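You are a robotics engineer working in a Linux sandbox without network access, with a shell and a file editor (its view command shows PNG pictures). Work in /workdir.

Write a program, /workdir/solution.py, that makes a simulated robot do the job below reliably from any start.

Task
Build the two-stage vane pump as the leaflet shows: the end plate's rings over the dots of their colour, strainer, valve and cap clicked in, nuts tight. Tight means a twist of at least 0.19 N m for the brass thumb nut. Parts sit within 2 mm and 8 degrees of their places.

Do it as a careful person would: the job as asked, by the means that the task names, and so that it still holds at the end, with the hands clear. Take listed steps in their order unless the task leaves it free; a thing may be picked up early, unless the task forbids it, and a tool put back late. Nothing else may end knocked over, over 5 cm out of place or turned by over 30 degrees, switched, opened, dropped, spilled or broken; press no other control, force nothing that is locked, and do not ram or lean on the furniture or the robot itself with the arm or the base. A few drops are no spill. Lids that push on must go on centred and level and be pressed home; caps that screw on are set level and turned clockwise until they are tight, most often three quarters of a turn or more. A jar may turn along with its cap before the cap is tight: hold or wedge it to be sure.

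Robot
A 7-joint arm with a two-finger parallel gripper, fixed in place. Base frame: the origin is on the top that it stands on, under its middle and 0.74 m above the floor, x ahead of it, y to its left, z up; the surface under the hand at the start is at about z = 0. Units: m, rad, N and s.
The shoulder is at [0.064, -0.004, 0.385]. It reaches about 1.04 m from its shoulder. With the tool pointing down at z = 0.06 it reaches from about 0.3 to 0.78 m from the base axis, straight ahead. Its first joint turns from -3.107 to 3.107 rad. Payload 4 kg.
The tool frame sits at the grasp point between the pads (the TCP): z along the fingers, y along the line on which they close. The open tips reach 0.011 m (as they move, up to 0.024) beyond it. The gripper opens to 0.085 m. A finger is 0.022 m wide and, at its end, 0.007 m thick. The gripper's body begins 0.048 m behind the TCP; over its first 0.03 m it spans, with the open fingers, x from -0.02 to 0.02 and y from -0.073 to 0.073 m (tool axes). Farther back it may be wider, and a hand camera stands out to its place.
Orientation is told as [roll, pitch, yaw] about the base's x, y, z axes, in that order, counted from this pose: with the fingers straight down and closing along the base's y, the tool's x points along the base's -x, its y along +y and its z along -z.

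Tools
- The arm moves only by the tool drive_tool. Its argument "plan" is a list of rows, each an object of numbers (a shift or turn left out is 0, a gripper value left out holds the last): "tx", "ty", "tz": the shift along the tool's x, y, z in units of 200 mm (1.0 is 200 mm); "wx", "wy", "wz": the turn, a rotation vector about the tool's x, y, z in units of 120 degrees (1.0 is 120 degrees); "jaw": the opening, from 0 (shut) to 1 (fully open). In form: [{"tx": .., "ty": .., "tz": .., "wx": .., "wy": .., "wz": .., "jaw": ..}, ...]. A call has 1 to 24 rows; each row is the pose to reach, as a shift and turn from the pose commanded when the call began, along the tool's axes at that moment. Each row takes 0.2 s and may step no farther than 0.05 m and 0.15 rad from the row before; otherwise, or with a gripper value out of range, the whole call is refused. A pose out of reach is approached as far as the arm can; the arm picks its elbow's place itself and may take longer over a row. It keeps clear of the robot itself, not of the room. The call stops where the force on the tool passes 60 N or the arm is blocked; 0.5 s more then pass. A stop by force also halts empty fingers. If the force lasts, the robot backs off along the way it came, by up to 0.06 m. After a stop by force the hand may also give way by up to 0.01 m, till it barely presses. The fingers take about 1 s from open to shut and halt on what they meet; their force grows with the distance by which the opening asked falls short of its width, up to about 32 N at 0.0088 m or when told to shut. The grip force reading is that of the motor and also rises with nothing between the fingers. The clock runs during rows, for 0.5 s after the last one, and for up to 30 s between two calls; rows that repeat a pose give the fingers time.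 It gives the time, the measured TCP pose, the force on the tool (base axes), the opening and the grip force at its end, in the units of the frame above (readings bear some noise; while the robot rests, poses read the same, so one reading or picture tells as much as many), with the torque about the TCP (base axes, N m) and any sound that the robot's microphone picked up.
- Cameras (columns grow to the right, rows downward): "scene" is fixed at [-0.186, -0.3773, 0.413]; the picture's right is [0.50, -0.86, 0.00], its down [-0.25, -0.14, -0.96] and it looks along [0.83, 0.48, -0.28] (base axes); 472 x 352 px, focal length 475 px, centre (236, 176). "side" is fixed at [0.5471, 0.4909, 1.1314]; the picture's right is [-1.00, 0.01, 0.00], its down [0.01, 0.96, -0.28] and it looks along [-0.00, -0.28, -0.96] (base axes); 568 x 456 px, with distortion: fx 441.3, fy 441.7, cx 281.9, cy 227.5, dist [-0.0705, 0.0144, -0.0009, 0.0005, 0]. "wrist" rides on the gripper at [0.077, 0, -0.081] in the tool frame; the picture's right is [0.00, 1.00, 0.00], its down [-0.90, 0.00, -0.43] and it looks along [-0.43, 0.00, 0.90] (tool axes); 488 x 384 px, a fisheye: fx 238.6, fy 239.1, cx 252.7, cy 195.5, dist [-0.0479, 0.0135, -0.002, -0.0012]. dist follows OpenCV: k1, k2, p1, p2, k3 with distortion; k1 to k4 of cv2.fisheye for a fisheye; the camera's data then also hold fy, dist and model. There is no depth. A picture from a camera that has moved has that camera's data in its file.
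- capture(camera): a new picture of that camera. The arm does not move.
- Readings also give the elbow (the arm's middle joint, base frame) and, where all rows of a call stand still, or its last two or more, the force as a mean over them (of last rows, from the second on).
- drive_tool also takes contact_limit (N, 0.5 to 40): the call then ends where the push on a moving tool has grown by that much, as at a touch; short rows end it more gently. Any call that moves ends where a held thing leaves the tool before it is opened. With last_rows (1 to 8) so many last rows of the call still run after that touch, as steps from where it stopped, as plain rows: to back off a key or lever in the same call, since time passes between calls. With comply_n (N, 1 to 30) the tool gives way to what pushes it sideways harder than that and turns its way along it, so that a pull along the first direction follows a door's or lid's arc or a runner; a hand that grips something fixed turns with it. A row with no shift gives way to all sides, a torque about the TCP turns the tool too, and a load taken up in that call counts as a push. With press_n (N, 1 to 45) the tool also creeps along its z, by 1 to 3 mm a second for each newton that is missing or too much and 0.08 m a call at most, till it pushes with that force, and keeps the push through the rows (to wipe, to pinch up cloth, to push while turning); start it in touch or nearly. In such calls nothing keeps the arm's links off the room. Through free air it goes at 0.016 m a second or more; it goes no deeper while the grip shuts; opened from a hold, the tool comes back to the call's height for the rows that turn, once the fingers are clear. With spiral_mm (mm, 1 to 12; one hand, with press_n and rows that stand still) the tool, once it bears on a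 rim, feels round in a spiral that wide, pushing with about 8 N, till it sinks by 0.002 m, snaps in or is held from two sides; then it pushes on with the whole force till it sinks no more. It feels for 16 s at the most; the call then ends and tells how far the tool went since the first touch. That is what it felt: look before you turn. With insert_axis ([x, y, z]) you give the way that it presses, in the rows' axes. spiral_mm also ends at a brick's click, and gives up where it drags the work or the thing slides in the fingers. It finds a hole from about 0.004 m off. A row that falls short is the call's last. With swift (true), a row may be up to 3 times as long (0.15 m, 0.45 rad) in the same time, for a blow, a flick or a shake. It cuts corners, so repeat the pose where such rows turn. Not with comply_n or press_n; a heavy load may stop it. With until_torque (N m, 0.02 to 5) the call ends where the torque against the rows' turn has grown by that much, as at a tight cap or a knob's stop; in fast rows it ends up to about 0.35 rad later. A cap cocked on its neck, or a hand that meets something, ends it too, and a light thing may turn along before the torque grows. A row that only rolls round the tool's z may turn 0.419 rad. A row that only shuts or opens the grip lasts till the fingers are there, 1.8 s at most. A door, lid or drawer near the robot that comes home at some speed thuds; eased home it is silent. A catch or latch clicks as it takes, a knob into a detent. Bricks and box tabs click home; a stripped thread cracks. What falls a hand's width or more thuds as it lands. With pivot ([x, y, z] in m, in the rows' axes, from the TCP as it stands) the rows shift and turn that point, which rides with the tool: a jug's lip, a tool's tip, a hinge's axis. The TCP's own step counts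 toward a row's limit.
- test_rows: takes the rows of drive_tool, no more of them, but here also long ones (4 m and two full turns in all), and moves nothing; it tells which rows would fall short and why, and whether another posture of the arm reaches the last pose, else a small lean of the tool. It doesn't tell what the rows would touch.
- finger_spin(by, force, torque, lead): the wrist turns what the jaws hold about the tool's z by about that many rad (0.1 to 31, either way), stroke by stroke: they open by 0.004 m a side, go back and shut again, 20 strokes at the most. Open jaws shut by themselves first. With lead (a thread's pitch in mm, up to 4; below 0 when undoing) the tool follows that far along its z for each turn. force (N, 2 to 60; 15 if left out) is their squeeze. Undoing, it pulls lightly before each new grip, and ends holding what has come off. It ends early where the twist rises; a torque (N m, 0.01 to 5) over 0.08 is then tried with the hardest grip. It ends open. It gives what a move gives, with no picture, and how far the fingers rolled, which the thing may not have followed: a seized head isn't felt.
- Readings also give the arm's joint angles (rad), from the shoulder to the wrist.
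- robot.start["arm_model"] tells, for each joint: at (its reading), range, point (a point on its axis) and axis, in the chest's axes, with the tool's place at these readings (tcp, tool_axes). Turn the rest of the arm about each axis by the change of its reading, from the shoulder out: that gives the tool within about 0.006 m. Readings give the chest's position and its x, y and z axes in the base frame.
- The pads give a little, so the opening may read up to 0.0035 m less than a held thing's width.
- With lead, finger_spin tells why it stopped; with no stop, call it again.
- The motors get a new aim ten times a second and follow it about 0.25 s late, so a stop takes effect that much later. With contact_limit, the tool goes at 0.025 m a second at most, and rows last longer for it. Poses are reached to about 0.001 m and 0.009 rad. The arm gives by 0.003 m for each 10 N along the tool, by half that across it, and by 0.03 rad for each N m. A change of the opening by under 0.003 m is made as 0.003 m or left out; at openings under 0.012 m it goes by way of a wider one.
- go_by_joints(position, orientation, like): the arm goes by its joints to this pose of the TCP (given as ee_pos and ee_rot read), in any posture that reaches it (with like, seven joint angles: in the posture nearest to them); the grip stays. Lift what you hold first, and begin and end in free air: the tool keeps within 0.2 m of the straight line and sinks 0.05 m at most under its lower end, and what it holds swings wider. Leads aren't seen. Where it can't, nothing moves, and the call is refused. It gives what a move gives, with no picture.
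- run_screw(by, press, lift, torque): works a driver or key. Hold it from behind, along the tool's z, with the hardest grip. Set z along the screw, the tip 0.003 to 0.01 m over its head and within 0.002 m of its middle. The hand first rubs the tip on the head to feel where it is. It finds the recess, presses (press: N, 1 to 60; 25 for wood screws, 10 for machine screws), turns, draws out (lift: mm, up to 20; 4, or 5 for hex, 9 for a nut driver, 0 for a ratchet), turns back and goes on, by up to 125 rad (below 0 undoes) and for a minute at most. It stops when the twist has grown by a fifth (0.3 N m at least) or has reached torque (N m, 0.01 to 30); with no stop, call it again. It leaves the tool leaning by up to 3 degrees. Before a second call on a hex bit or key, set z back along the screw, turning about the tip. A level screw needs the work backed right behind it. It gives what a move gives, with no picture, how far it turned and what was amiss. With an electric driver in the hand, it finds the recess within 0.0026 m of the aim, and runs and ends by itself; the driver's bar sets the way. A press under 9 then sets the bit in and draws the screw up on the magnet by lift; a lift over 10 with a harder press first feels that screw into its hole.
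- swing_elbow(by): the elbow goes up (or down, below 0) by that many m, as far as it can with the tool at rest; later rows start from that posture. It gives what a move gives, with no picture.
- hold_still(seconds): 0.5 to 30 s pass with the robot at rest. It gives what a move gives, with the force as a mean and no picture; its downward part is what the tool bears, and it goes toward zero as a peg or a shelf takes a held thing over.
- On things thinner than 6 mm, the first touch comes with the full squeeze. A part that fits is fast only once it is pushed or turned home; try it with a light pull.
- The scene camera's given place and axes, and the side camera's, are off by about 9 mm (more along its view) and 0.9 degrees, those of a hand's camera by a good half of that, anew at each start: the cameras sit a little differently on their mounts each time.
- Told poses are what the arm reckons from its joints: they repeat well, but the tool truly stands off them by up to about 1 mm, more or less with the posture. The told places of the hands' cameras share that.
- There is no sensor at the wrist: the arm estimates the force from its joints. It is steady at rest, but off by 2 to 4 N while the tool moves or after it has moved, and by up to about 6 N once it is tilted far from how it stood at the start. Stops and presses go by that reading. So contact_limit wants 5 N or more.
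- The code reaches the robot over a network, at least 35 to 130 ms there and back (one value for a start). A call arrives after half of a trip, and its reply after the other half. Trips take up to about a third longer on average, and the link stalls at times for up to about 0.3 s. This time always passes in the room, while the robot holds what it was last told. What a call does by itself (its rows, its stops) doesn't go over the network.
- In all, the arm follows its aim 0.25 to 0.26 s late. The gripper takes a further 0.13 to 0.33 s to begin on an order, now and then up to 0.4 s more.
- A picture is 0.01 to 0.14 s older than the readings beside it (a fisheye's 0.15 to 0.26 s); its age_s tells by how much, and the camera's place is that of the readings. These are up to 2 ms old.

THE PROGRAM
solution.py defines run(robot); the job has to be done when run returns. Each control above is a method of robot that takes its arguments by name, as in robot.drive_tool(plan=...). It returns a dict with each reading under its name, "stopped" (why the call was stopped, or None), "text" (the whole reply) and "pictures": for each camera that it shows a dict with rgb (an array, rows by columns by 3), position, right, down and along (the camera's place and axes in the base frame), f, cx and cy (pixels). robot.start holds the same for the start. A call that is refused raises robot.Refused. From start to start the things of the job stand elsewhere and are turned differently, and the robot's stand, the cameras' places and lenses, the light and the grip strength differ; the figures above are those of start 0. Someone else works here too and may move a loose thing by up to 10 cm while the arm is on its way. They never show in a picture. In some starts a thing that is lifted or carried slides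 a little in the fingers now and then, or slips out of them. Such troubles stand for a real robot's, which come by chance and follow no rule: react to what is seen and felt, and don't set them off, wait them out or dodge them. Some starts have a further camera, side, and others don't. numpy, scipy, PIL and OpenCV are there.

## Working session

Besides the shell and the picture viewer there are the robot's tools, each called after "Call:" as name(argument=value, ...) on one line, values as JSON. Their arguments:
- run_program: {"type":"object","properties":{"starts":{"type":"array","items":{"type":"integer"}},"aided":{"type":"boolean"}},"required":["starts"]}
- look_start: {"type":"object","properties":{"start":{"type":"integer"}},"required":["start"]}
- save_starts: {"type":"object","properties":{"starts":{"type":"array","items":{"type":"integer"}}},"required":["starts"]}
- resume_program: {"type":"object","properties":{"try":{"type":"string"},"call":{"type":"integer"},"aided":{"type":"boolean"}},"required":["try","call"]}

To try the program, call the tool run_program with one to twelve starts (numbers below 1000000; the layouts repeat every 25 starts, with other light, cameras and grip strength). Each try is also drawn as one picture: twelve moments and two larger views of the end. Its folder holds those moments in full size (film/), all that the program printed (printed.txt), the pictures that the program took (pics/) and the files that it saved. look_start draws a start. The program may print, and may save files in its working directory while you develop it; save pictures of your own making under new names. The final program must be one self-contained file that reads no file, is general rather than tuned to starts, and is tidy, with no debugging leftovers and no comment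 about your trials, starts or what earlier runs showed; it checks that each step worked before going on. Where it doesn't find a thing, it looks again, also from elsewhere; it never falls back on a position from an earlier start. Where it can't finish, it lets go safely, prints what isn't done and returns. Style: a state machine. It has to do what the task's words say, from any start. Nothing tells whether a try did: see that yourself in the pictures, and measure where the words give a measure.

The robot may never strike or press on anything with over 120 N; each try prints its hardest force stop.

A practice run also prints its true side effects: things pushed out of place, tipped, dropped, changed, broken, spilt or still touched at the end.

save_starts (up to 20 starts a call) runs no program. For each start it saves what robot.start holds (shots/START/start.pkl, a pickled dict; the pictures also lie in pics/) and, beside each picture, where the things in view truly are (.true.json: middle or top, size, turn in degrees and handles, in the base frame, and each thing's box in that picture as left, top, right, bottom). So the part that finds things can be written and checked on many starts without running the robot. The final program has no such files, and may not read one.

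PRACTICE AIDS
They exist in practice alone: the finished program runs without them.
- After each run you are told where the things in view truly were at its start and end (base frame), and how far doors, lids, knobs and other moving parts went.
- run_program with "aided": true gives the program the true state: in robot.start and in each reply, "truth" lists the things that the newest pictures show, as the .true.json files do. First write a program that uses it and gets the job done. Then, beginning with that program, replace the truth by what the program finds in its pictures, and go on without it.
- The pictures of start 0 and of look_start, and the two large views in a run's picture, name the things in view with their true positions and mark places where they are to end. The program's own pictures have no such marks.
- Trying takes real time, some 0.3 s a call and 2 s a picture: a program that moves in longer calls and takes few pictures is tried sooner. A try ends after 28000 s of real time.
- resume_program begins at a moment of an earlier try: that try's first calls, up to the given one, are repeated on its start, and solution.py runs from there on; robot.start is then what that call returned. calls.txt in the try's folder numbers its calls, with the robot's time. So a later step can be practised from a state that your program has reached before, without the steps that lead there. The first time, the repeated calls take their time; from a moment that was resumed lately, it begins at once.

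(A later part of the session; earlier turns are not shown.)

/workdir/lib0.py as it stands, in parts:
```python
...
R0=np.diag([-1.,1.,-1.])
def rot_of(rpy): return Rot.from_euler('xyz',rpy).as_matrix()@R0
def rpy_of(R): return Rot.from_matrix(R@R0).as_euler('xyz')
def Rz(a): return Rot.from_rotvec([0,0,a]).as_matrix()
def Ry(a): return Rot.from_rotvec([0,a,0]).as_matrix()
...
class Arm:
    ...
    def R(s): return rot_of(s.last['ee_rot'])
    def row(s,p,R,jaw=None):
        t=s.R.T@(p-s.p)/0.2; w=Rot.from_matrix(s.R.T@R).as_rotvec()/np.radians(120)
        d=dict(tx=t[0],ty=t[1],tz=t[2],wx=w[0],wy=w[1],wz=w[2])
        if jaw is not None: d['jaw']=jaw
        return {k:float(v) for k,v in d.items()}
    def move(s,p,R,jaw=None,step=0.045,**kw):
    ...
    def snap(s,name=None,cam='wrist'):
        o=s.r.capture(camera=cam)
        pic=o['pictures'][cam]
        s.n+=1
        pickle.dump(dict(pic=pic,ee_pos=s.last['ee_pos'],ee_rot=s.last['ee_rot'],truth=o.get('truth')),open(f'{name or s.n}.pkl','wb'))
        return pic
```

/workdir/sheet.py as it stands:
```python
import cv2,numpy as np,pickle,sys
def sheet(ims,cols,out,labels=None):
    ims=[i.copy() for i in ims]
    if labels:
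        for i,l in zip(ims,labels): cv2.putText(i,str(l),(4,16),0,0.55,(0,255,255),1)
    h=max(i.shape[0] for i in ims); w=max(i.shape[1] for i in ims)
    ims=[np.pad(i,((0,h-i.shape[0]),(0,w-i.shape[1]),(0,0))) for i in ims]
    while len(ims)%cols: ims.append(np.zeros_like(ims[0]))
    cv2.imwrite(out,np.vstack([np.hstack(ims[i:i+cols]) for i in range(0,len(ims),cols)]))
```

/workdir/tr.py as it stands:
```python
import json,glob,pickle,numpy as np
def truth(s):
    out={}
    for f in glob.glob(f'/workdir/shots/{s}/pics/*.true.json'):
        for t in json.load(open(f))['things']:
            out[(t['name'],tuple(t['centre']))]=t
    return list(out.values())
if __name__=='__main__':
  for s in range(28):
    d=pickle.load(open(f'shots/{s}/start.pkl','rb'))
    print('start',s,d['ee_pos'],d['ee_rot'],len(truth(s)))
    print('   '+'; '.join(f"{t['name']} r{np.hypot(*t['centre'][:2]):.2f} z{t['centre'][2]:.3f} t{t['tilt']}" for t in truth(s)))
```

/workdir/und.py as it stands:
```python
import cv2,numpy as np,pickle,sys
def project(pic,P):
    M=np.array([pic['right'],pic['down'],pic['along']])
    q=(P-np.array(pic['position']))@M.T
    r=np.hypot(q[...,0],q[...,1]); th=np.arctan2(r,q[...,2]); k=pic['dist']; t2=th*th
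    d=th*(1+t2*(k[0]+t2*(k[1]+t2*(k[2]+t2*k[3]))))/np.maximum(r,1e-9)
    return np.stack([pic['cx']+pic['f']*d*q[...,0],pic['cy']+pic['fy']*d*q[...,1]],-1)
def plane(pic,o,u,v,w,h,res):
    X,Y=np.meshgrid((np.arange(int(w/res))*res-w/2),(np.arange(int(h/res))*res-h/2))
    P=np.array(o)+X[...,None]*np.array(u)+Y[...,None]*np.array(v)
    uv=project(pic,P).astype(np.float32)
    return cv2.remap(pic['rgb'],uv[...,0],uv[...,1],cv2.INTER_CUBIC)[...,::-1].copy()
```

View /workdir/v/a.png

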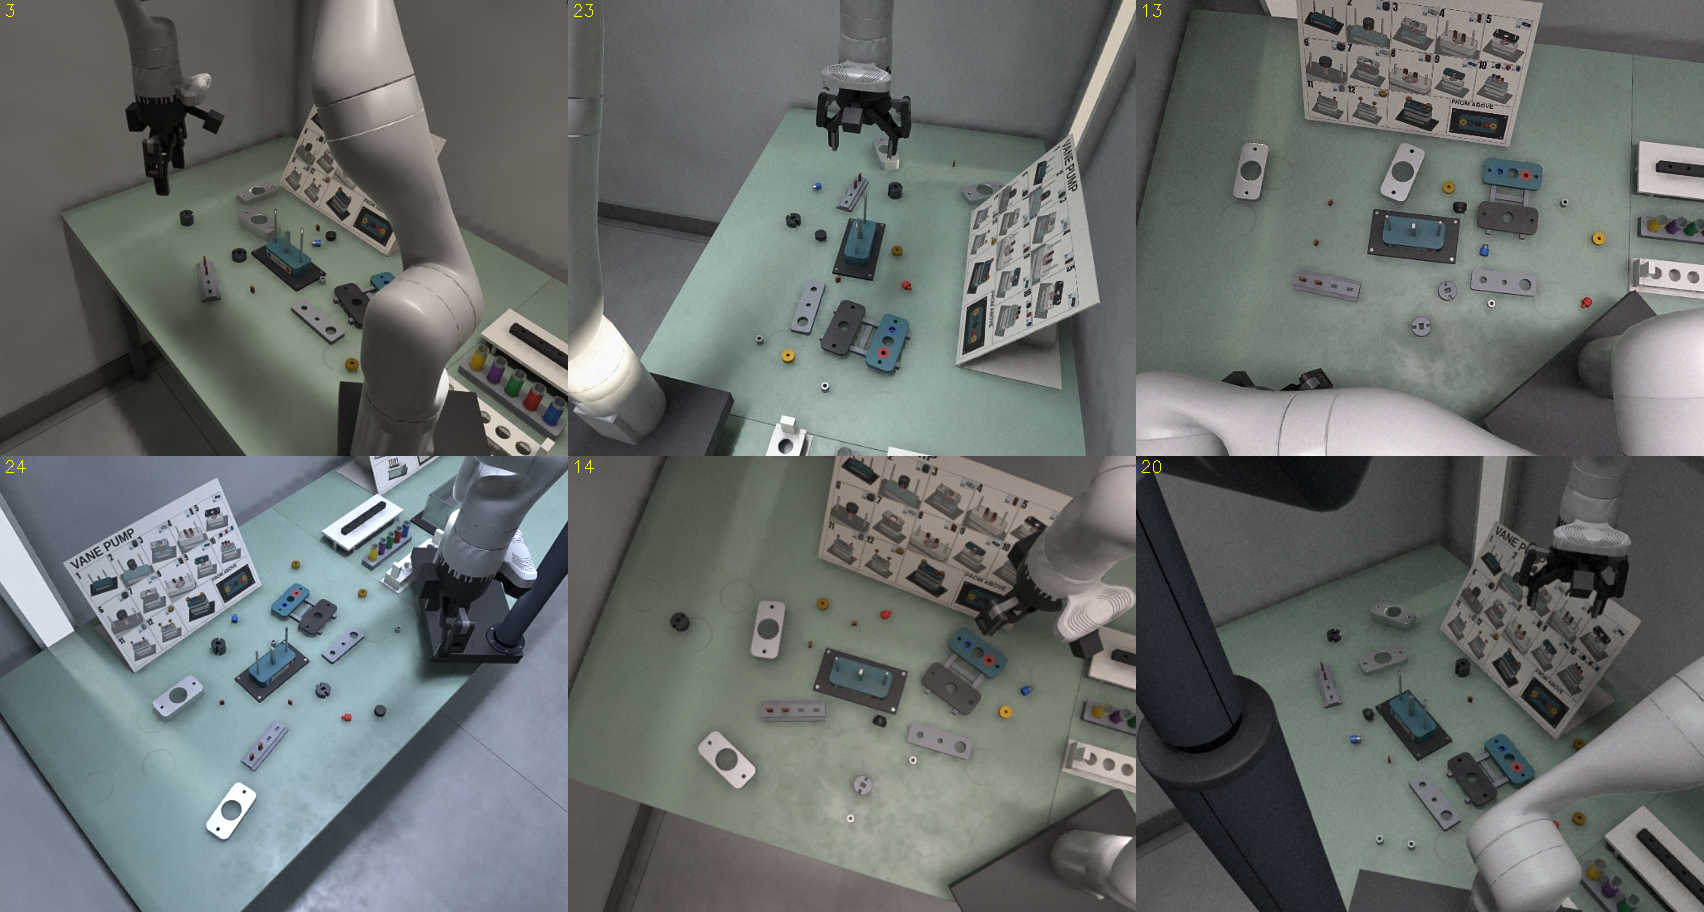

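View /workdir/v/b.png

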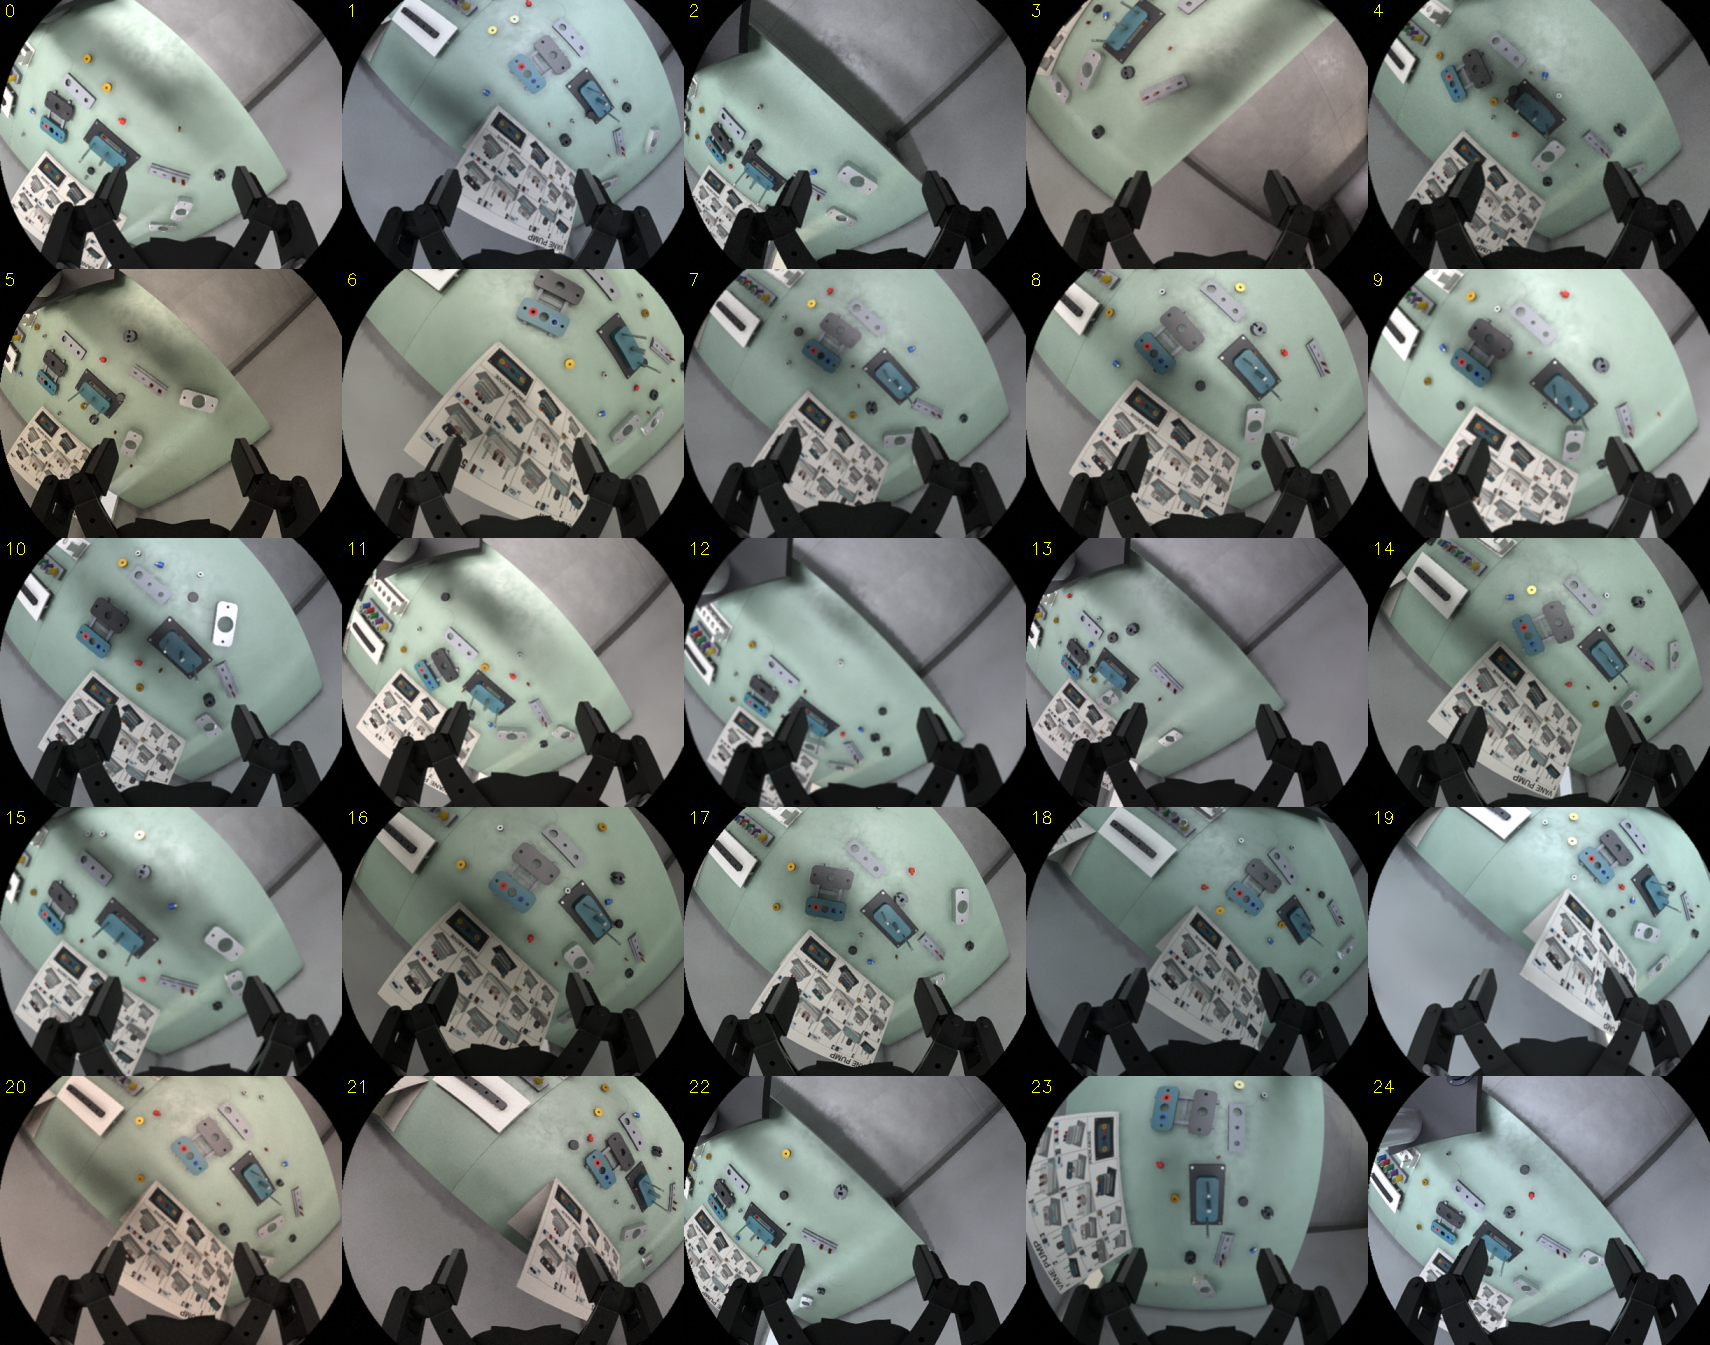

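```bash
cd /workdir; cat >> lib0.py <<'E'
SH=np.array([0.06,0,0.385]); L1,L2,L3=0.4208,0.3143,0.3095
def wrap(a): return (a+np.pi)%(2*np.pi)-np.pi
def T(yaw,tilt): return Rz(yaw)@Ry(-tilt)@R0
def ik(p,R):
    w=p-R[:,2]*L3-SH; q1=np.arctan2(w[1],w[0]); d=np.linalg.norm(w)
    c=(d*d-L1*L1-L2*L2)/(2*L1*L2)
    if abs(c)>1: return None
    q4=np.arccos(c); q2=np.arctan2(np.hypot(w[0],w[1]),w[2])-np.arctan2(L2*np.sin(q4),L1+L2*c)
    M=(Rz(q1)@Ry(q2+q4)).T@R@Rz(np.pi)
    a,b,c=Rot.from_matrix(M).as_euler('ZYZ')
    if abs(a)>np.pi/2: a,b,c=wrap(a+np.pi),-b,wrap(c+np.pi)
    return np.array([q1,q2,0,q4,-a,b,-c])
def jgo(a,p,R):
    q=ik(np.array(p,float),R)
    a.last=a.r.go_by_joints(position=[float(x) for x in p],orientation=[float(x) for x in rpy_of(R)],like=[float(x) for x in q])
    return q
def brief(o): return f"t={o['clock']} {o['ee_pos']} {o['ee_rot']} q={o['joint angles']} F={o['ft_force']} gap={o['finger_gap']} {o['stopped']}"
E
cat lib0.py > solution.py; cat >> solution.py <<'E'
def run(robot):
    a=Arm(robot)
    def J(p,R):
        t=time.time()
        try: q=jgo(a,p,R)
        except robot.Refused as e: print('refused',p,e); return
        print('want',p,np.round(rpy_of(R),3),np.round(q,3)); print('   ',brief(a.last),round(time.time()-t,1))
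    J([0.42,0.15,0.35],T(0.4+np.pi,0)); print(a.last['text'])
    for k in range(3):
        a.last=robot.hold_still(seconds=0.5); print(brief(a.last))
    J([0.53,0.17,0.22],T(0.8+np.pi,0))
    for k in range(3):
        print(robot.capture(camera='wrist')['pictures']['wrist']['position'])
    a.last=robot.hold_still(seconds=0.5); print(brief(a.last))
    print(robot.capture(camera='wrist')['pictures']['wrist']['position'])
    a.move([0.45,0.3,0.2],T(0.8+np.pi,0)); print(brief(a.last))
    for k in range(3):
        a.last=robot.hold_still(seconds=0.5); print(brief(a.last))
    a.move([0.45,0.3,0.1],T(0.8+np.pi,0)); print(brief(a.last))
    a.move([0.53,0.17,0.22],T(0.8+np.pi,0)); print(brief(a.last))
    J([0.53,0.17,0.22],T(0.8+np.pi,0))
    J([0.53,0.17,0.22],T(0.8+np.pi+2,0))
    J([0.88,0.3,0.1],T(0.35+np.pi,-0.8))
    J([0.45,0.2,0.2],T(0.35+np.pi,-0.8))
    for az in (-0.85,-0.4,0,0.5,1.0,1.4):
      e=np.array([np.cos(az),np.sin(az),0])
      J(SH*[1,1,0]+e*0.33+[0,0,0.2],T(az+np.pi,0))
      for tilt in (0,0.4,0.8):
        res=[]
        for d in (0.24,0.2,0.16,0.13,0.1):
            o=robot.test_rows(plan=[a.row(SH*[1,1,0]+e*0.33+[0,0,0.1],T(az+np.pi,tilt)),a.row(SH*[1,1,0]+e*d+[0,0,0.025],T(az+np.pi,tilt))])
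            if 'every row' not in o['text']: print(az,tilt,d,o['text']); break
    for i,yaw in enumerate((0.3+np.pi,0.3+np.pi/2+0.3)):
        J([0.3,-0.05,0.25],T(yaw,0)); a.snap(f'g{i}','scene'); a.snap(f'gs{i}','side')
    for j in (1,0.7,0.5,0.3,0.15,0.06,0):
        a.move(a.p,a.R,jaw=j); print(j,brief(a.last),a.last['finger_force']); a.snap(f'jaw{j}')
    a.snap('gc','scene')
E
```

```text
(no output)
```

Call:
run_program(starts=[0])

```text
start 0: the program ran to its end; ended at 70 s after 107 calls; force stops 0; side effects: none; picture: runs/006_start0/film.png
truly, at the start (base frame, m): tall stator middle [0.772, 0.382, 0.015], turned 166.0 degrees; tall rotor middle [0.649, 0.14, 0.015], turned -121.0 degrees; tall vane middle [0.63, 0.384, 0.023], turned -111.0 degrees; tall vane middle [0.619, 0.356, 0.023], turned -111.0 degrees; middle plate middle [0.381, 0.013, 0.016], turned -124.0 degrees; short stator middle [0.909, 0.308, 0.009], turned 86.0 degrees; short rotor middle [0.617, 0.498, 0.009], turned 35.0 degrees; short vane middle [0.463, 0.371, 0.009], turned -9.0 degrees; end plate middle [0.456, -0.038, 0.017], turned -124.0 degrees; steel spacer middle [0.476, -0.25, 0.008], turned -95.0 degrees; steel spacer middle [0.645, 0.045, 0.008], turned 15.0 degrees; inlet strainer middle [0.388, -0.135, 0.009], turned 44.0 degrees; exhaust valve middle [0.438, 0.219, 0.009], turned -119.0 degrees; shaft cap middle [0.61, 0.078, 0.009], turned -180.0 degrees; brass thumb nut middle [0.347, 0.188, 0.007], turned 131.0 degrees; brass thumb nut middle [0.263, 0.135, 0.007], turned 18.0 degrees
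truly, at the end (base frame, m): tall stator middle [0.772, 0.382, 0.015], turned 166.0 degrees; tall rotor middle [0.649, 0.14, 0.015], turned -121.0 degrees; tall vane middle [0.63, 0.384, 0.023], turned -111.0 degrees; tall vane middle [0.619, 0.356, 0.023], turned -111.0 degrees; middle plate middle [0.381, 0.013, 0.016], turned -124.0 degrees; short stator middle [0.909, 0.308, 0.009], turned 86.0 degrees; short rotor middle [0.617, 0.498, 0.009], turned 35.0 degrees; short vane middle [0.562, 0.16, 0.017], turned -49.0 degrees; short vane middle [0.463, 0.371, 0.009], turned -9.0 degrees; end plate middle [0.456, -0.038, 0.017], turned -124.0 degrees; steel spacer middle [0.476, -0.25, 0.008], turned -95.0 degrees; steel spacer middle [0.645, 0.045, 0.008], turned 15.0 degrees; inlet strainer middle [0.388, -0.135, 0.009], turned 44.0 degrees; exhaust valve middle [0.438, 0.219, 0.009], turned -119.0 degrees; shaft cap middle [0.61, 0.078, 0.009], turned -180.0 degrees; brass thumb nut middle [0.347, 0.188, 0.007], turned 131.0 degrees
want [0.11608916 0.32519841 0.2       ] [ 0.     0.    -1.742] [ 1.4    0.391  0.     2.18  -0.     0.57   0.   ]
    t=52.0 [0.1159, 0.3252, 0.2] [0.007, 0.0, -1.74] q=[1.384, 0.391, -0.024, 2.18, 0.03, 0.572, -0.031] F=[2.7, -0.1, -2.6] gap=0.0853 None 0.6
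1.4 0 0.24 would fall short: row 2 (row 2: the arm would meet the robot's body; short by 0.005 m and 0.0 rad; no clear posture reaches the last pose from here; it does with the tool turned by [-0.209, -0.157, 0.0] rad about the base axes)
1.4 0.4 0.2 would fall short: row 2 (row 2: the arm would meet the robot's body; short by 0.021 m and 0.0 rad; no clear posture reaches the last pose from here; it does with the tool turned by [-0.524, 0.087, 0.0] rad about the base axes)
1.4 0.8 0.16 would fall short: row 2 (row 2: the arm would meet the robot's body; short by 0.049 m and 0.0 rad; no clear posture reaches the last pose from here; it does with the tool turned by [-0.524, 0.087, 0.0] rad about the base axes)
want [0.3, -0.05, 0.25] [ 0.     0.    -2.842] [-0.205  0.111  0.     2.347 -0.     0.683  0.505]
    t=57.0 [0.3004, -0.0498, 0.2499] [-0.002, 0.002, -2.843] q=[-0.141, 0.108, 0.079, 2.349, -0.017, 0.684, 0.531] F=[1.5, 2.2, -2.0] gap=0.0853 None 1.7
want [0.3, -0.05, 0.25] [0.    0.    2.171] [-0.205  0.111  0.     2.347 -0.     0.683 -0.765]
    t=61.5 [0.3002, -0.05, 0.2497] [0.004, 0.0, 2.173] q=[-0.176, 0.112, 0.033, 2.346, -0.002, 0.686, -0.759] F=[1.5, 0.9, -1.1] gap=0.0853 None 1.2
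1 t=62.4 [0.3001, -0.0501, 0.2497] [0.004, 0.0, 2.173] q=[-0.176, 0.112, 0.033, 2.346, 0.0, 0.686, -0.757] F=[1.4, 0.8, -1.0] gap=0.0853 None 0.0
0.7 t=63.8 [0.3001, -0.0501, 0.2496] [0.004, 0.0, 2.173] q=[-0.176, 0.112, 0.033, 2.346, 0.0, 0.686, -0.757] F=[1.4, 0.8, -1.0] gap=0.0593 None 0.1
0.5 t=65.0 [0.3001, -0.0501, 0.2496] [0.004, 0.0, 2.173] q=[-0.176, 0.112, 0.033, 2.346, 0.0, 0.686, -0.757] F=[1.5, 0.8, -1.1] gap=0.0424 None 0.0
0.3 t=66.4 [0.3001, -0.05, 0.2496] [0.004, 0.0, 2.173] q=[-0.176, 0.112, 0.033, 2.347, 0.0, 0.686, -0.757] F=[1.4, 0.8, -1.1] gap=0.0252 None 0.0
0.15 t=67.7 [0.3001, -0.05, 0.2495] [0.004, 0.0, 2.173] q=[-0.176, 0.112, 0.033, 2.347, 0.0, 0.686, -0.757] F=[1.4, 0.8, -1.0] gap=0.0125 None 0.1
0.06 t=68.9 [0.3001, -0.05, 0.2495] [0.004, 0.0, 2.173] q=[-0.176, 0.112, 0.033, 2.347, -0.002, 0.686, -0.757] F=[1.4, 0.8, -1.1] gap=0.0047 None 0.0
0 t=69.9 [0.3001, -0.05, 0.2495] [0.004, 0.0, 2.173] q=[-0.176, 0.112, 0.033, 2.347, 0.0, 0.686, -0.757] F=[1.5, 0.8, -1.1] gap=0.0 None 26.2
```

```bash
cd /workdir; cat runs/006_start0/printed.txt
```

```text
want [0.42, 0.15, 0.35] [ 0.     0.    -2.742] [0.395 0.253 0.    1.755 0.    1.134 0.005]
    t=7.1 [0.42, 0.1499, 0.3504] [-0.004, 0.003, -2.74] q=[0.407, 0.25, 0.023, 1.756, -0.01, 1.133, 0.021] F=[1.2, 0.9, -2.0] gap=0.0853 None 1.9
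clock: 7.1
ee_pos: [0.42, 0.1499, 0.3504]
ee_rot: [-0.004, 0.003, -2.74]
ft_force: [1.2, 0.9, -2.0]
ft_torque: [-0.13, 0.34, -0.13]
finger_gap: 0.0853
finger_force: 0.1
joint angles: [0.407, 0.25, 0.023, 1.756, -0.01, 1.133, 0.021]
elbow: [0.158, 0.0361, 0.7931]
chest position: [-0.0002, -0.0002, 0.3849]
chest axes: [[1.0, 0.0, 0.0], [0.0, 1.0, 0.0], [0.0, 0.0, 1.0]]
t=8.2 [0.42, 0.15, 0.3502] [-0.004, 0.002, -2.739] q=[0.407, 0.25, 0.023, 1.756, -0.01, 1.133, 0.023] F=[1.3, 0.9, -2.0] gap=0.0853 None
t=9.2 [0.42, 0.15, 0.3502] [-0.004, 0.002, -2.739] q=[0.407, 0.25, 0.023, 1.756, -0.01, 1.133, 0.023] F=[1.3, 0.9, -1.9] gap=0.0853 None
t=10.3 [0.42, 0.15, 0.3502] [-0.004, 0.002, -2.739] q=[0.407, 0.25, 0.023, 1.756, -0.01, 1.133, 0.023] F=[1.3, 0.8, -1.9] gap=0.0853 None
want [0.53, 0.17, 0.22] [ 0.     0.    -2.342] [ 0.347  0.641  0.     1.59  -0.     0.91   0.453]
    t=12.3 [0.5301, 0.1696, 0.2194] [0.002, 0.002, -2.346] q=[0.337, 0.641, -0.012, 1.593, 0.009, 0.906, 0.445] F=[0.7, -1.8, 0.4] gap=0.0853 None 0.7
[0.5842 0.2247 0.3008]
[0.5841 0.2247 0.3009]
[0.5841 0.2247 0.3011]
t=13.5 [0.5298, 0.1697, 0.2199] [0.002, 0.003, -2.346] q=[0.337, 0.639, -0.012, 1.595, 0.009, 0.904, 0.443] F=[0.6, -1.9, 0.4] gap=0.0853 None
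[0.5838 0.2249 0.3014]
t=14.9 [0.4496, 0.2995, 0.2002] [0.003, -0.007, -2.342] q=[0.648, 0.66, -0.014, 1.634, 0.017, 0.855, 0.131] F=[2.6, -0.4, -1.1] gap=0.0853 None
t=16.0 [0.4493, 0.2999, 0.2003] [0.0, -0.005, -2.34] q=[0.644, 0.658, -0.017, 1.635, 0.014, 0.853, 0.134] F=[1.7, 0.0, -1.8] gap=0.0853 None
t=17.0 [0.4494, 0.2999, 0.2003] [0.0, -0.005, -2.34] q=[0.644, 0.658, -0.017, 1.635, 0.014, 0.853, 0.134] F=[1.5, 0.0, -1.8] gap=0.0853 None
t=18.1 [0.4494, 0.2999, 0.2003] [0.0, -0.005, -2.34] q=[0.644, 0.658, -0.017, 1.635, 0.014, 0.853, 0.134] F=[1.7, 0.0, -1.8] gap=0.0853 None
t=19.2 [0.45, 0.3005, 0.0997] [0.002, -0.002, -2.34] q=[0.646, 0.836, -0.016, 1.693, 0.023, 0.613, 0.127] F=[0.5, 0.5, -1.1] gap=0.0853 None
t=20.8 [0.5304, 0.1689, 0.2197] [-0.007, 0.005, -2.341] q=[0.316, 0.641, -0.033, 1.592, 0.014, 0.906, 0.45] F=[-0.5, 1.0, -1.0] gap=0.0853 None
want [0.53, 0.17, 0.22] [ 0.     0.    -2.342] [ 0.347  0.641  0.     1.59  -0.     0.91   0.453]
    t=21.6 [0.5296, 0.1697, 0.22] [-0.004, 0.004, -2.34] q=[0.321, 0.641, -0.031, 1.592, 0.016, 0.908, 0.445] F=[1.4, -1.3, -0.7] gap=0.0853 None 0.3
want [0.53, 0.17, 0.22] [ 0.     0.    -0.342] [ 0.347  0.641  0.     1.59  -0.     0.91   2.453]
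    t=28.0 [0.53, 0.1698, 0.2202] [0.003, -0.002, -0.342] q=[0.314, 0.641, -0.047, 1.592, 0.033, 0.908, 2.428] F=[-1.1, 0.1, -1.6] gap=0.0853 None 1.8
want [0.88, 0.3, 0.1] [ 0.     0.8   -2.792] [ 0.351  1.275  0.     0.954  0.006  0.113 -0.007]
    t=35.8 [0.8794, 0.3003, 0.0999] [-0.002, 0.799, -2.796] q=[0.351, 1.274, 0.003, 0.958, -0.002, 0.11, -0.002] F=[0.8, 0.7, -3.2] gap=0.0853 None 2.4
refused [0.45, 0.2, 0.2] it found no way there; nothing moved
want [ 0.27779444 -0.24792253  0.2       ] [0.    0.    2.292] [-0.85   0.391  0.     2.18   0.     0.57  -0.   ]
    t=39.7 [0.2775, -0.2479, 0.2003] [0.0, 0.002, 2.295] q=[-0.846, 0.387, 0.01, 2.182, -0.007, 0.569, 0.014] F=[1.7, 0.7, -1.6] gap=0.0853 None 1.4
-0.85 0 0.2 would fall short: row 2 (row 2: joint 4 at its end (1 is at the shoulder); short by 0.046 m and 0.0 rad; no clear posture reaches the last pose from here; it does with the tool turned by [0.017, 0.262, 0.0] rad about the base axes)
-0.85 0.4 0.13 would fall short: row 2 (row 2: the arm would meet the robot's body; short by 0.008 m and 0.0 rad; no clear posture reaches the last pose from here; it does with the tool turned by [0.035, 0.244, 0.07] rad about the base axes)
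-0.85 0.8 0.1 would fall short: row 2 (row 2: the arm would meet the robot's body; short by 0.023 m and 0.0 rad; no clear posture reaches the last pose from here; it does with the tool turned by [0.192, 0.175, 0.0] rad about the base axes)
want [ 0.36395013 -0.12850805  0.2       ] [0.    0.    2.742] [-0.4    0.391  0.     2.18  -0.     0.57   0.   ]
    t=42.1 [0.3637, -0.128, 0.1997] [0.002, 0.003, 2.738] q=[-0.4, 0.389, 0.002, 2.185, 0.002, 0.564, -0.002] F=[0.8, -2.6, -1.7] gap=0.0853 None 0.7
-0.4 0 0.2 would fall short: row 2 (row 2: joint 4 at its end (1 is at the shoulder); short by 0.046 m and 0.0 rad; no clear posture reaches the last pose from here; it does with the tool turned by [-0.105, 0.244, 0.0] rad about the base axes)
want [0.39 0.   0.2 ] [0.    0.    3.142] [ 0.     0.391  0.     2.18  -0.     0.57  -0.   ]
    t=44.5 [0.3903, 0.0002, 0.1996] [0.0, -0.004, -3.138] q=[-0.002, 0.393, 0.003, 2.176, 0.0, 0.574, 0.007] F=[0.3, -2.1, -1.0] gap=0.0853 None 0.5
0 0 0.2 would fall short: row 2 (row 2: joint 4 at its end (1 is at the shoulder); short by 0.047 m and 0.0 rad; no clear posture reaches the last pose from here; it does with the tool turned by [-0.192, 0.192, 0.0] rad about the base axes)
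0 0.4 0.1 would fall short: row 2 (row 2: joint 4 at its end (1 is at the shoulder); short by 0.012 m and 0.0 rad; another posture of the arm reaches the last pose)
want [0.34960225 0.15821043 0.2       ] [ 0.     0.    -2.642] [ 0.5    0.391  0.     2.18  -0.     0.57  -0.   ]
    t=47.2 [0.3498, 0.1589, 0.2] [0.0, -0.006, -2.644] q=[0.494, 0.393, -0.003, 2.175, 0.002, 0.578, -0.002] F=[0.9, -1.0, -1.1] gap=0.0853 None 0.6
0.5 0 0.2 would fall short: row 2 (row 2: joint 4 at its end (1 is at the shoulder); short by 0.047 m and 0.0 rad; no clear posture reaches the last pose from here; it does with the tool turned by [-0.244, 0.07, 0.0] rad about the base axes)
0.5 0.4 0.1 would fall short: row 2 (row 2: joint 4 at its end (1 is at the shoulder); short by 0.012 m and 0.0 rad; no clear posture reaches the last pose from here; it does with the tool turned by [0.209, 0.122, -0.105] rad about the base axes)
want [0.23829976 0.27768542 0.2       ] [ 0.     0.    -2.142] [ 1.     0.391  0.     2.18  -0.     0.57   0.   ]
    t=49.8 [0.238, 0.2777, 0.2003] [0.0, 0.002, -2.143] q=[0.986, 0.389, -0.014, 2.183, 0.009, 0.567, -0.007] F=[2.5, -0.3, -1.3] gap=0.0853 None 0.6
1.0 0 0.2 would fall short: row 2 (row 2: joint 4 at its end (1 is at the shoulder); short by 0.046 m and 0.0 rad; no clear posture reaches the last pose from here; it does with the tool turned by [0.279, 0.436, 0.0] rad about the base axes)
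1.0 0.4 0.2 would fall short: row 2 (row 2: the arm would meet the robot's body; short by 0.014 m and 0.0 rad; no clear posture reaches the last pose from here; it does with the tool turned by [0.122, 0.209, -0.105] rad about the base axes)
1.0 0.8 0.16 would fall short: row 2 (row 2: the arm would meet the robot's body; short by 0.042 m and 0.0 rad; no clear posture reaches the last pose from here; it does with the tool turned by [0.192, 0.314, -0.384] rad about the base axes)
want [0.11608916 0.32519841 0.2       ] [ 0.     0.    -1.742] [ 1.4    0.391  0.     2.18  -0.     0.57   0.   ]
    t=52.0 [0.1159, 0.3252, 0.2] [0.007, 0.0, -1.74] q=[1.384, 0.391, -0.024, 2.18, 0.03, 0.572, -0.031] F=[2.7, -0.1, -2.6] gap=0.0853 None 0.6
1.4 0 0.24 would fall short: row 2 (row 2: the arm would meet the robot's body; short by 0.005 m and 0.0 rad; no clear posture reaches the last pose from here; it does with the tool turned by [-0.209, -0.157, 0.0] rad about the base axes)
1.4 0.4 0.2 would fall short: row 2 (row 2: the arm would meet the robot's body; short by 0.021 m and 0.0 rad; no clear posture reaches the last pose from here; it does with the tool turned by [-0.524, 0.087, 0.0] rad about the base axes)
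1.4 0.8 0.16 would fall short: row 2 (row 2: the arm would meet the robot's body; short by 0.049 m and 0.0 rad; no clear posture reaches the last pose from here; it does with the tool turned by [-0.524, 0.087, 0.0] rad about the base axes)
want [0.3, -0.05, 0.25] [ 0.     0.    -2.842] [-0.205  0.111  0.     2.347 -0.     0.683  0.505]
    t=57.0 [0.3004, -0.0498, 0.2499] [-0.002, 0.002, -2.843] q=[-0.141, 0.108, 0.079, 2.349, -0.017, 0.684, 0.531] F=[1.5, 2.2, -2.0] gap=0.0853 None 1.7
want [0.3, -0.05, 0.25] [0.    0.    2.171] [-0.205  0.111  0.     2.347 -0.     0.683 -0.765]
    t=61.5 [0.3002, -0.05, 0.2497] [0.004, 0.0, 2.173] q=[-0.176, 0.112, 0.033, 2.346, -0.002, 0.686, -0.759] F=[1.5, 0.9, -1.1] gap=0.0853 None 1.2
1 t=62.4 [0.3001, -0.0501, 0.2497] [0.004, 0.0, 2.173] q=[-0.176, 0.112, 0.033, 2.346, 0.0, 0.686, -0.757] F=[1.4, 0.8, -1.0] gap=0.0853 None 0.0
0.7 t=63.8 [0.3001, -0.0501, 0.2496] [0.004, 0.0, 2.173] q=[-0.176, 0.112, 0.033, 2.346, 0.0, 0.686, -0.757] F=[1.4, 0.8, -1.0] gap=0.0593 None 0.1
0.5 t=65.0 [0.3001, -0.0501, 0.2496] [0.004, 0.0, 2.173] q=[-0.176, 0.112, 0.033, 2.346, 0.0, 0.686, -0.757] F=[1.5, 0.8, -1.1] gap=0.0424 None 0.0
0.3 t=66.4 [0.3001, -0.05, 0.2496] [0.004, 0.0, 2.173] q=[-0.176, 0.112, 0.033, 2.347, 0.0, 0.686, -0.757] F=[1.4, 0.8, -1.1] gap=0.0252 None 0.0
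0.15 t=67.7 [0.3001, -0.05, 0.2495] [0.004, 0.0, 2.173] q=[-0.176, 0.112, 0.033, 2.347, 0.0, 0.686, -0.757] F=[1.4, 0.8, -1.0] gap=0.0125 None 0.1
0.06 t=68.9 [0.3001, -0.05, 0.2495] [0.004, 0.0, 2.173] q=[-0.176, 0.112, 0.033, 2.347, -0.002, 0.686, -0.757] F=[1.4, 0.8, -1.1] gap=0.0047 None 0.0
0 t=69.9 [0.3001, -0.05, 0.2495] [0.004, 0.0, 2.173] q=[-0.176, 0.112, 0.033, 2.347, 0.0, 0.686, -0.757] F=[1.5, 0.8, -1.1] gap=0.0 None 26.2
```

```bash
cd /workdir; python3 -c "
from sheet import *
def L(n): return pickle.load(open(f'runs/006_start0/{n}.pkl','rb'))['pic']['rgb'][...,::-1]
g=lambda im:(255*(im/255.)**0.6).astype(np.uint8)
n=['g0','g1','gc','jaw1','jaw0.5','jaw0.06']
sheet([g(L(x)) for x in n],3,'v/a.png',n)
"
```

```text
(no output)
```

View /workdir/v/a.png

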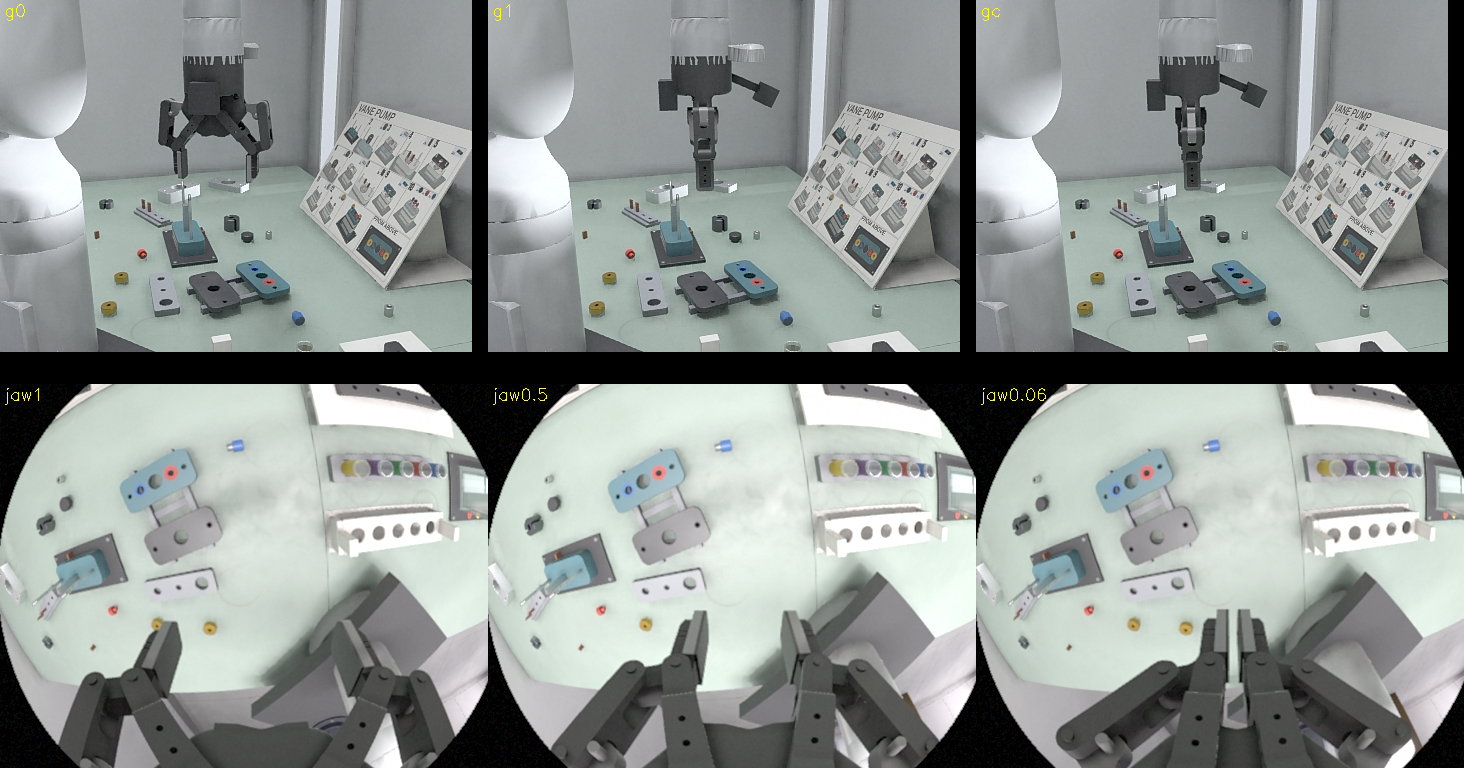

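```bash
mkdir -p /workdir/src; cd /workdir; cat > src/a_head.py <<'E'
"""Builds the two-stage vane pump with a 7-joint arm and its wrist camera.

Every thing on the bench is modelled as a few rounded blocks.  The models are fitted to the
edges in the wrist pictures to find where things are, and are used again to keep the hand clear
of them.  A state machine (Assembler) takes the parts through the leaflet's steps one by one.
Lengths are in metres, except in the model tables, which are in millimetres.
"""
import itertools
from dataclasses import dataclass, field

import cv2
import numpy as np
from scipy import ndimage
from scipy.spatial.transform import Rotation

MM = 0.001
DEG = np.pi / 180
UP = np.array([0.0, 0.0, 1.0])


# ---------------------------------------------------------------------------------------------
# Poses (4 x 4 matrices)
# ---------------------------------------------------------------------------------------------

def shift(x=0.0, y=0.0, z=0.0):
    pose = np.eye(4)
    pose[:3, 3] = x, y, z
    return pose


def turn(x=0.0, y=0.0, z=0.0):
    """The pose that turns by a rotation vector."""
    pose = np.eye(4)
    pose[:3, :3] = cv2.Rodrigues(np.array([x, y, z], float))[0]
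    return pose


def nudge(step):
    """The pose for a shift and a rotation vector, six numbers in all."""
    pose = turn(*step[3:6])
    pose[:3, 3] = step[:3]
    return pose


def level_pose(x, y, z, yaw):
    return shift(x, y, z) @ turn(z=yaw)


def inverse(pose):
    back = np.eye(4)
    back[:3, :3] = pose[:3, :3].T
    back[:3, 3] = -pose[:3, :3].T @ pose[:3, 3]
    return back


def carry(pose, points):
    return points @ pose[:3, :3].T + pose[:3, 3]


def place_of(pose):
    return pose[:3, 3]


def yaw_of(pose):
    return np.arctan2(pose[1, 0], pose[0, 0])


def turn_of(pose):
    return Rotation.from_matrix(pose[:3, :3]).as_rotvec()


def apart(first, second):
    """The distance between the origins of two poses."""
    return np.linalg.norm(place_of(first) - place_of(second))


def wrap(angle, period=2 * np.pi):
    return (angle + period / 2) % period - period / 2

E
cat > src/b_shape.py <<'E'

# ---------------------------------------------------------------------------------------------
# Shapes
# ---------------------------------------------------------------------------------------------

SOLID, HOLE, PAINT = "solid", "hole", "paint"


class Block:
    """An upright prism over a rounded rectangle; the arguments are in millimetres."""

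    def __init__(self, length, width, low, high, x=0.0, y=0.0, corner=0.0, kind=SOLID):
        self.half = np.array([length, width]) * MM / 2
        self.at = np.array([x, y]) * MM
        self.low, self.high, self.corner, self.kind = low * MM, high * MM, corner * MM, kind

    def plan_distance(self, points):
        over_x = np.abs(points[..., 0] - self.at[0]) - self.half[0] + self.corner
        over_y = np.abs(points[..., 1] - self.at[1]) - self.half[1] + self.corner
        outside = np.hypot(np.maximum(over_x, 0), np.maximum(over_y, 0))
        return outside + np.minimum(np.maximum(over_x, over_y), 0) - self.corner

    def distance(self, points):
        side = self.plan_distance(points)
        end = np.maximum(self.low - points[..., 2], points[..., 2] - self.high)
        outside = np.hypot(np.maximum(side, 0), np.maximum(end, 0))
        return outside + np.minimum(np.maximum(side, end), 0)

    def corners(self):
        """The centre of each corner's arc with the direction in which that arc begins."""
        signs = ((1, 1), (-1, 1), (-1, -1), (1, -1))
        return [(self.at + (self.half - self.corner) * sign, k * np.pi / 2)
                for k, sign in enumerate(signs)]

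    def outline(self, step):
        """Points round the block's plan and the outward normals there."""
        points, normals = [], []
        corners = self.corners()
        for (centre, angle), (following, _) in zip(corners, corners[1:] + corners[:1]):
            for part in spread(self.corner * np.pi / 2, step, least=3):
                normals.append(heading(angle + part * np.pi / 2))
                points.append(centre + self.corner * normals[-1])
            for part in spread(np.linalg.norm(following - centre), step, least=2):
                normals.append(heading(angle + np.pi / 2))
                points.append(centre + part * (following - centre) + self.corner * normals[-1])
        return np.array(points), np.array(normals)


def disc(diameter, low, high, x=0.0, y=0.0, kind=SOLID):
    return Block(diameter, diameter, low, high, x, y, diameter / 2, kind)


def heading(angle):
    return np.array([np.cos(angle), np.sin(angle)])


def spread(length, step, least):
    """Evenly spaced fractions of a length, about a step apart."""
    count = max(least, round(length / step)) if length > 1e-6 else 0
    return (np.arange(count) + 0.5) / max(count, 1)


def raised(points, height):
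    return np.column_stack([points, np.broadcast_to(height, len(points))])


class Shape:
    """Solid blocks less holes.  The origin is in the middle of the underside."""

    def __init__(self, *blocks, step=1.5):
        self.blocks, self.step = blocks, step * MM
        self.solids = [b for b in blocks if b.kind == SOLID]
        self.holes = [b for b in blocks if b.kind == HOLE]
        self.height = max(b.high for b in self.solids)
        self.half = np.max([np.abs(b.at) + b.half for b in self.solids], axis=0)
        self.radius = max(np.linalg.norm(np.abs(b.at) + b.half - b.corner) + b.corner
                          for b in self.solids)
        self.middle = UP * self.height / 2
        self.span = np.hypot(self.radius, self.height / 2)
        self.rims, self.rim_tangents = self._find_rims()

    def distance(self, points):
        """How far points (in the shape's frame) are outside it; below zero inside."""
        distance = np.min([b.distance(points) for b in self.solids], axis=0)
        for hole in self.holes:
            distance = np.maximum(distance, -hole.distance(points))
        return distance

    def _is_crease(self, points, first, second):
        inside = sum((self.distance(points + 0.1 * MM * (a * first + b * second)) < 0) * 1
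                     for a in (-1, 1) for b in (-1, 1))
        return inside % 2 == 1

    def _find_rims(self):
        """Points on the level edges, with their tangents."""
        levels = {level for b in self.solids for level in (b.low, b.high)}
        rims, tangents = [], []
        for block in self.blocks:
            outline, normals = block.outline(self.step)
            normals = raised(normals, 0.0)
            for level in sorted(levels | {block.low, block.high}):
                if block.low <= level <= block.high:
                    points = raised(outline, level)
                    keep = self._is_crease(points, normals, UP) | (block.kind == PAINT)
                    rims.append(points[keep])
                    tangents.append(np.cross(UP, normals[keep]))
        return np.vstack(rims), np.vstack(tangents)

    def edges(self, eye):
        """Points and tangents of all edges, with the contours that an eye sees on round sides."""
        uprights = [np.empty((0, 3))]
        for block in self.solids + self.holes:
            low, high = max(block.low, 0.0), min(block.high, self.height)
            heights = low + (high - low) * spread(high - low, self.step, least=2)
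            for centre, angle in block.corners():
                if block.corner == 0:
                    points = raised(np.tile(centre, (len(heights), 1)), heights)
                    uprights.append(points[self._is_crease(points, *np.eye(3)[:2])])
                    continue
                way = eye[:2] - centre
                if block.kind == HOLE or np.linalg.norm(way) <= block.corner:
                    continue
                for side in (-1, 1):
                    normal = np.arctan2(way[1], way[0])
                    normal += side * np.arccos(block.corner / np.linalg.norm(way))
                    if abs(wrap(normal - angle - np.pi / 4)) <= np.pi / 4:
                        foot = centre + block.corner * heading(normal)
                        points = raised(np.tile(foot, (len(heights), 1)), heights)
                        uprights.append(points[np.abs(self.distance(points)) < 0.05 * MM])
        uprights = np.vstack(uprights)
        return (np.vstack([self.rims, uprights]),
                np.vstack([self.rim_tangents, np.tile(UP, (len(uprights), 1))]))

    def hides(self, points, eye, margin=-0.02 * MM):
        """Which points the shape hides from an eye, all in its own frame."""
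        ways = eye - points
        length = np.linalg.norm(ways, axis=1)
        ways /= length[:, None]
        along = np.sum((self.middle - points) * ways, axis=1)
        miss = np.linalg.norm(points + along[:, None] * ways - self.middle, axis=1)
        chord = np.sqrt(np.maximum((self.span + margin) ** 2 - miss ** 2, 0))
        gone, end = np.maximum(along - chord, 0.4 * MM), np.minimum(along + chord, length)
        hidden = np.zeros(len(points), bool)
        live = np.flatnonzero(gone < end)
        while len(live):
            clear = self.distance(points[live] + gone[live, None] * ways[live]) - margin
            hidden[live] = clear < 0
            gone[live] += np.maximum(clear, np.clip(gone[live], 0.5 * MM, 2 * MM))
            live = live[(clear >= 0) & (gone[live] < end[live])]
        return hidden

    def skin(self, step):
        """Points all over the outer sides, for clearance checks."""
        points = []
        for block in self.solids:
            outline, _ = block.outline(step)
            if block.corner == 0:
                outline = np.vstack([outline, [centre for centre, _ in block.corners()]])
            count = 2 + int((block.high - block.low) / step)
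            points += [raised(outline, z) for z in np.linspace(block.low, block.high, count)]
            points += [raised(block.at + (outline[::2] - block.at) / 2, z)
                       for z in (block.low, block.high)]
        return np.vstack(points)

E
cat > dev.py <<'E'
import glob,pickle,sys,time,importlib
for f in sorted(glob.glob('/workdir/src/[a-w]_*.py')): exec(compile(open(f).read(),f,'exec'))
from sheet import sheet
from tr import truth
E
python3 -c "
from und import *
from lib0 import *
d=pickle.load(open('runs/006_start0/g1.pkl','rb')); d0=pickle.load(open('runs/006_start0/g0.pkl','rb'))
def pl(d,ax):
  pic=d['pic']; R=rot_of(d['ee_rot']); p=np.array(d['ee_pos'])
  X,Y=np.meshgrid(np.arange(-130,130,.4),np.arange(-220,40,.4))
  P=p+X[...,None]*R[:,ax]/1000+Y[...,None]*R[:,2]/1000
  q=(P-pic['position'])@np.array([pic['right'],pic['down'],pic['along']]).T
  im=cv2.remap(pic['rgb'],(pic['cx']+pic['f']*q[...,0]/q[...,2]).astype('f4'),(pic['cy']+pic['f']*q[...,1]/q[...,2]).astype('f4'),cv2.INTER_CUBIC)[...,::-1]
  im=(255*(im/255.)**0.6).astype(np.uint8)
  for x in range(-120,130,20): cv2.line(im,(int((x+130)/.4),0),(int((x+130)/.4),650),(0,0,255) if x else (0,255,0),1); cv2.putText(im,str(x),(int((x+130)/.4),12),0,.4,(255,0,0))
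  for y in range(-200,40,20): cv2.line(im,(0,int((y+220)/.4)),(650,int((y+220)/.4)),(0,0,255) if y else (0,255,0),1); cv2.putText(im,str(y),(0,int((y+220)/.4)),0,.4,(255,0,0))
  return im
cv2.imwrite('v/a.png',np.hstack([pl(d,0),pl(d0,1)]))
"
```

```text
(no output)
```

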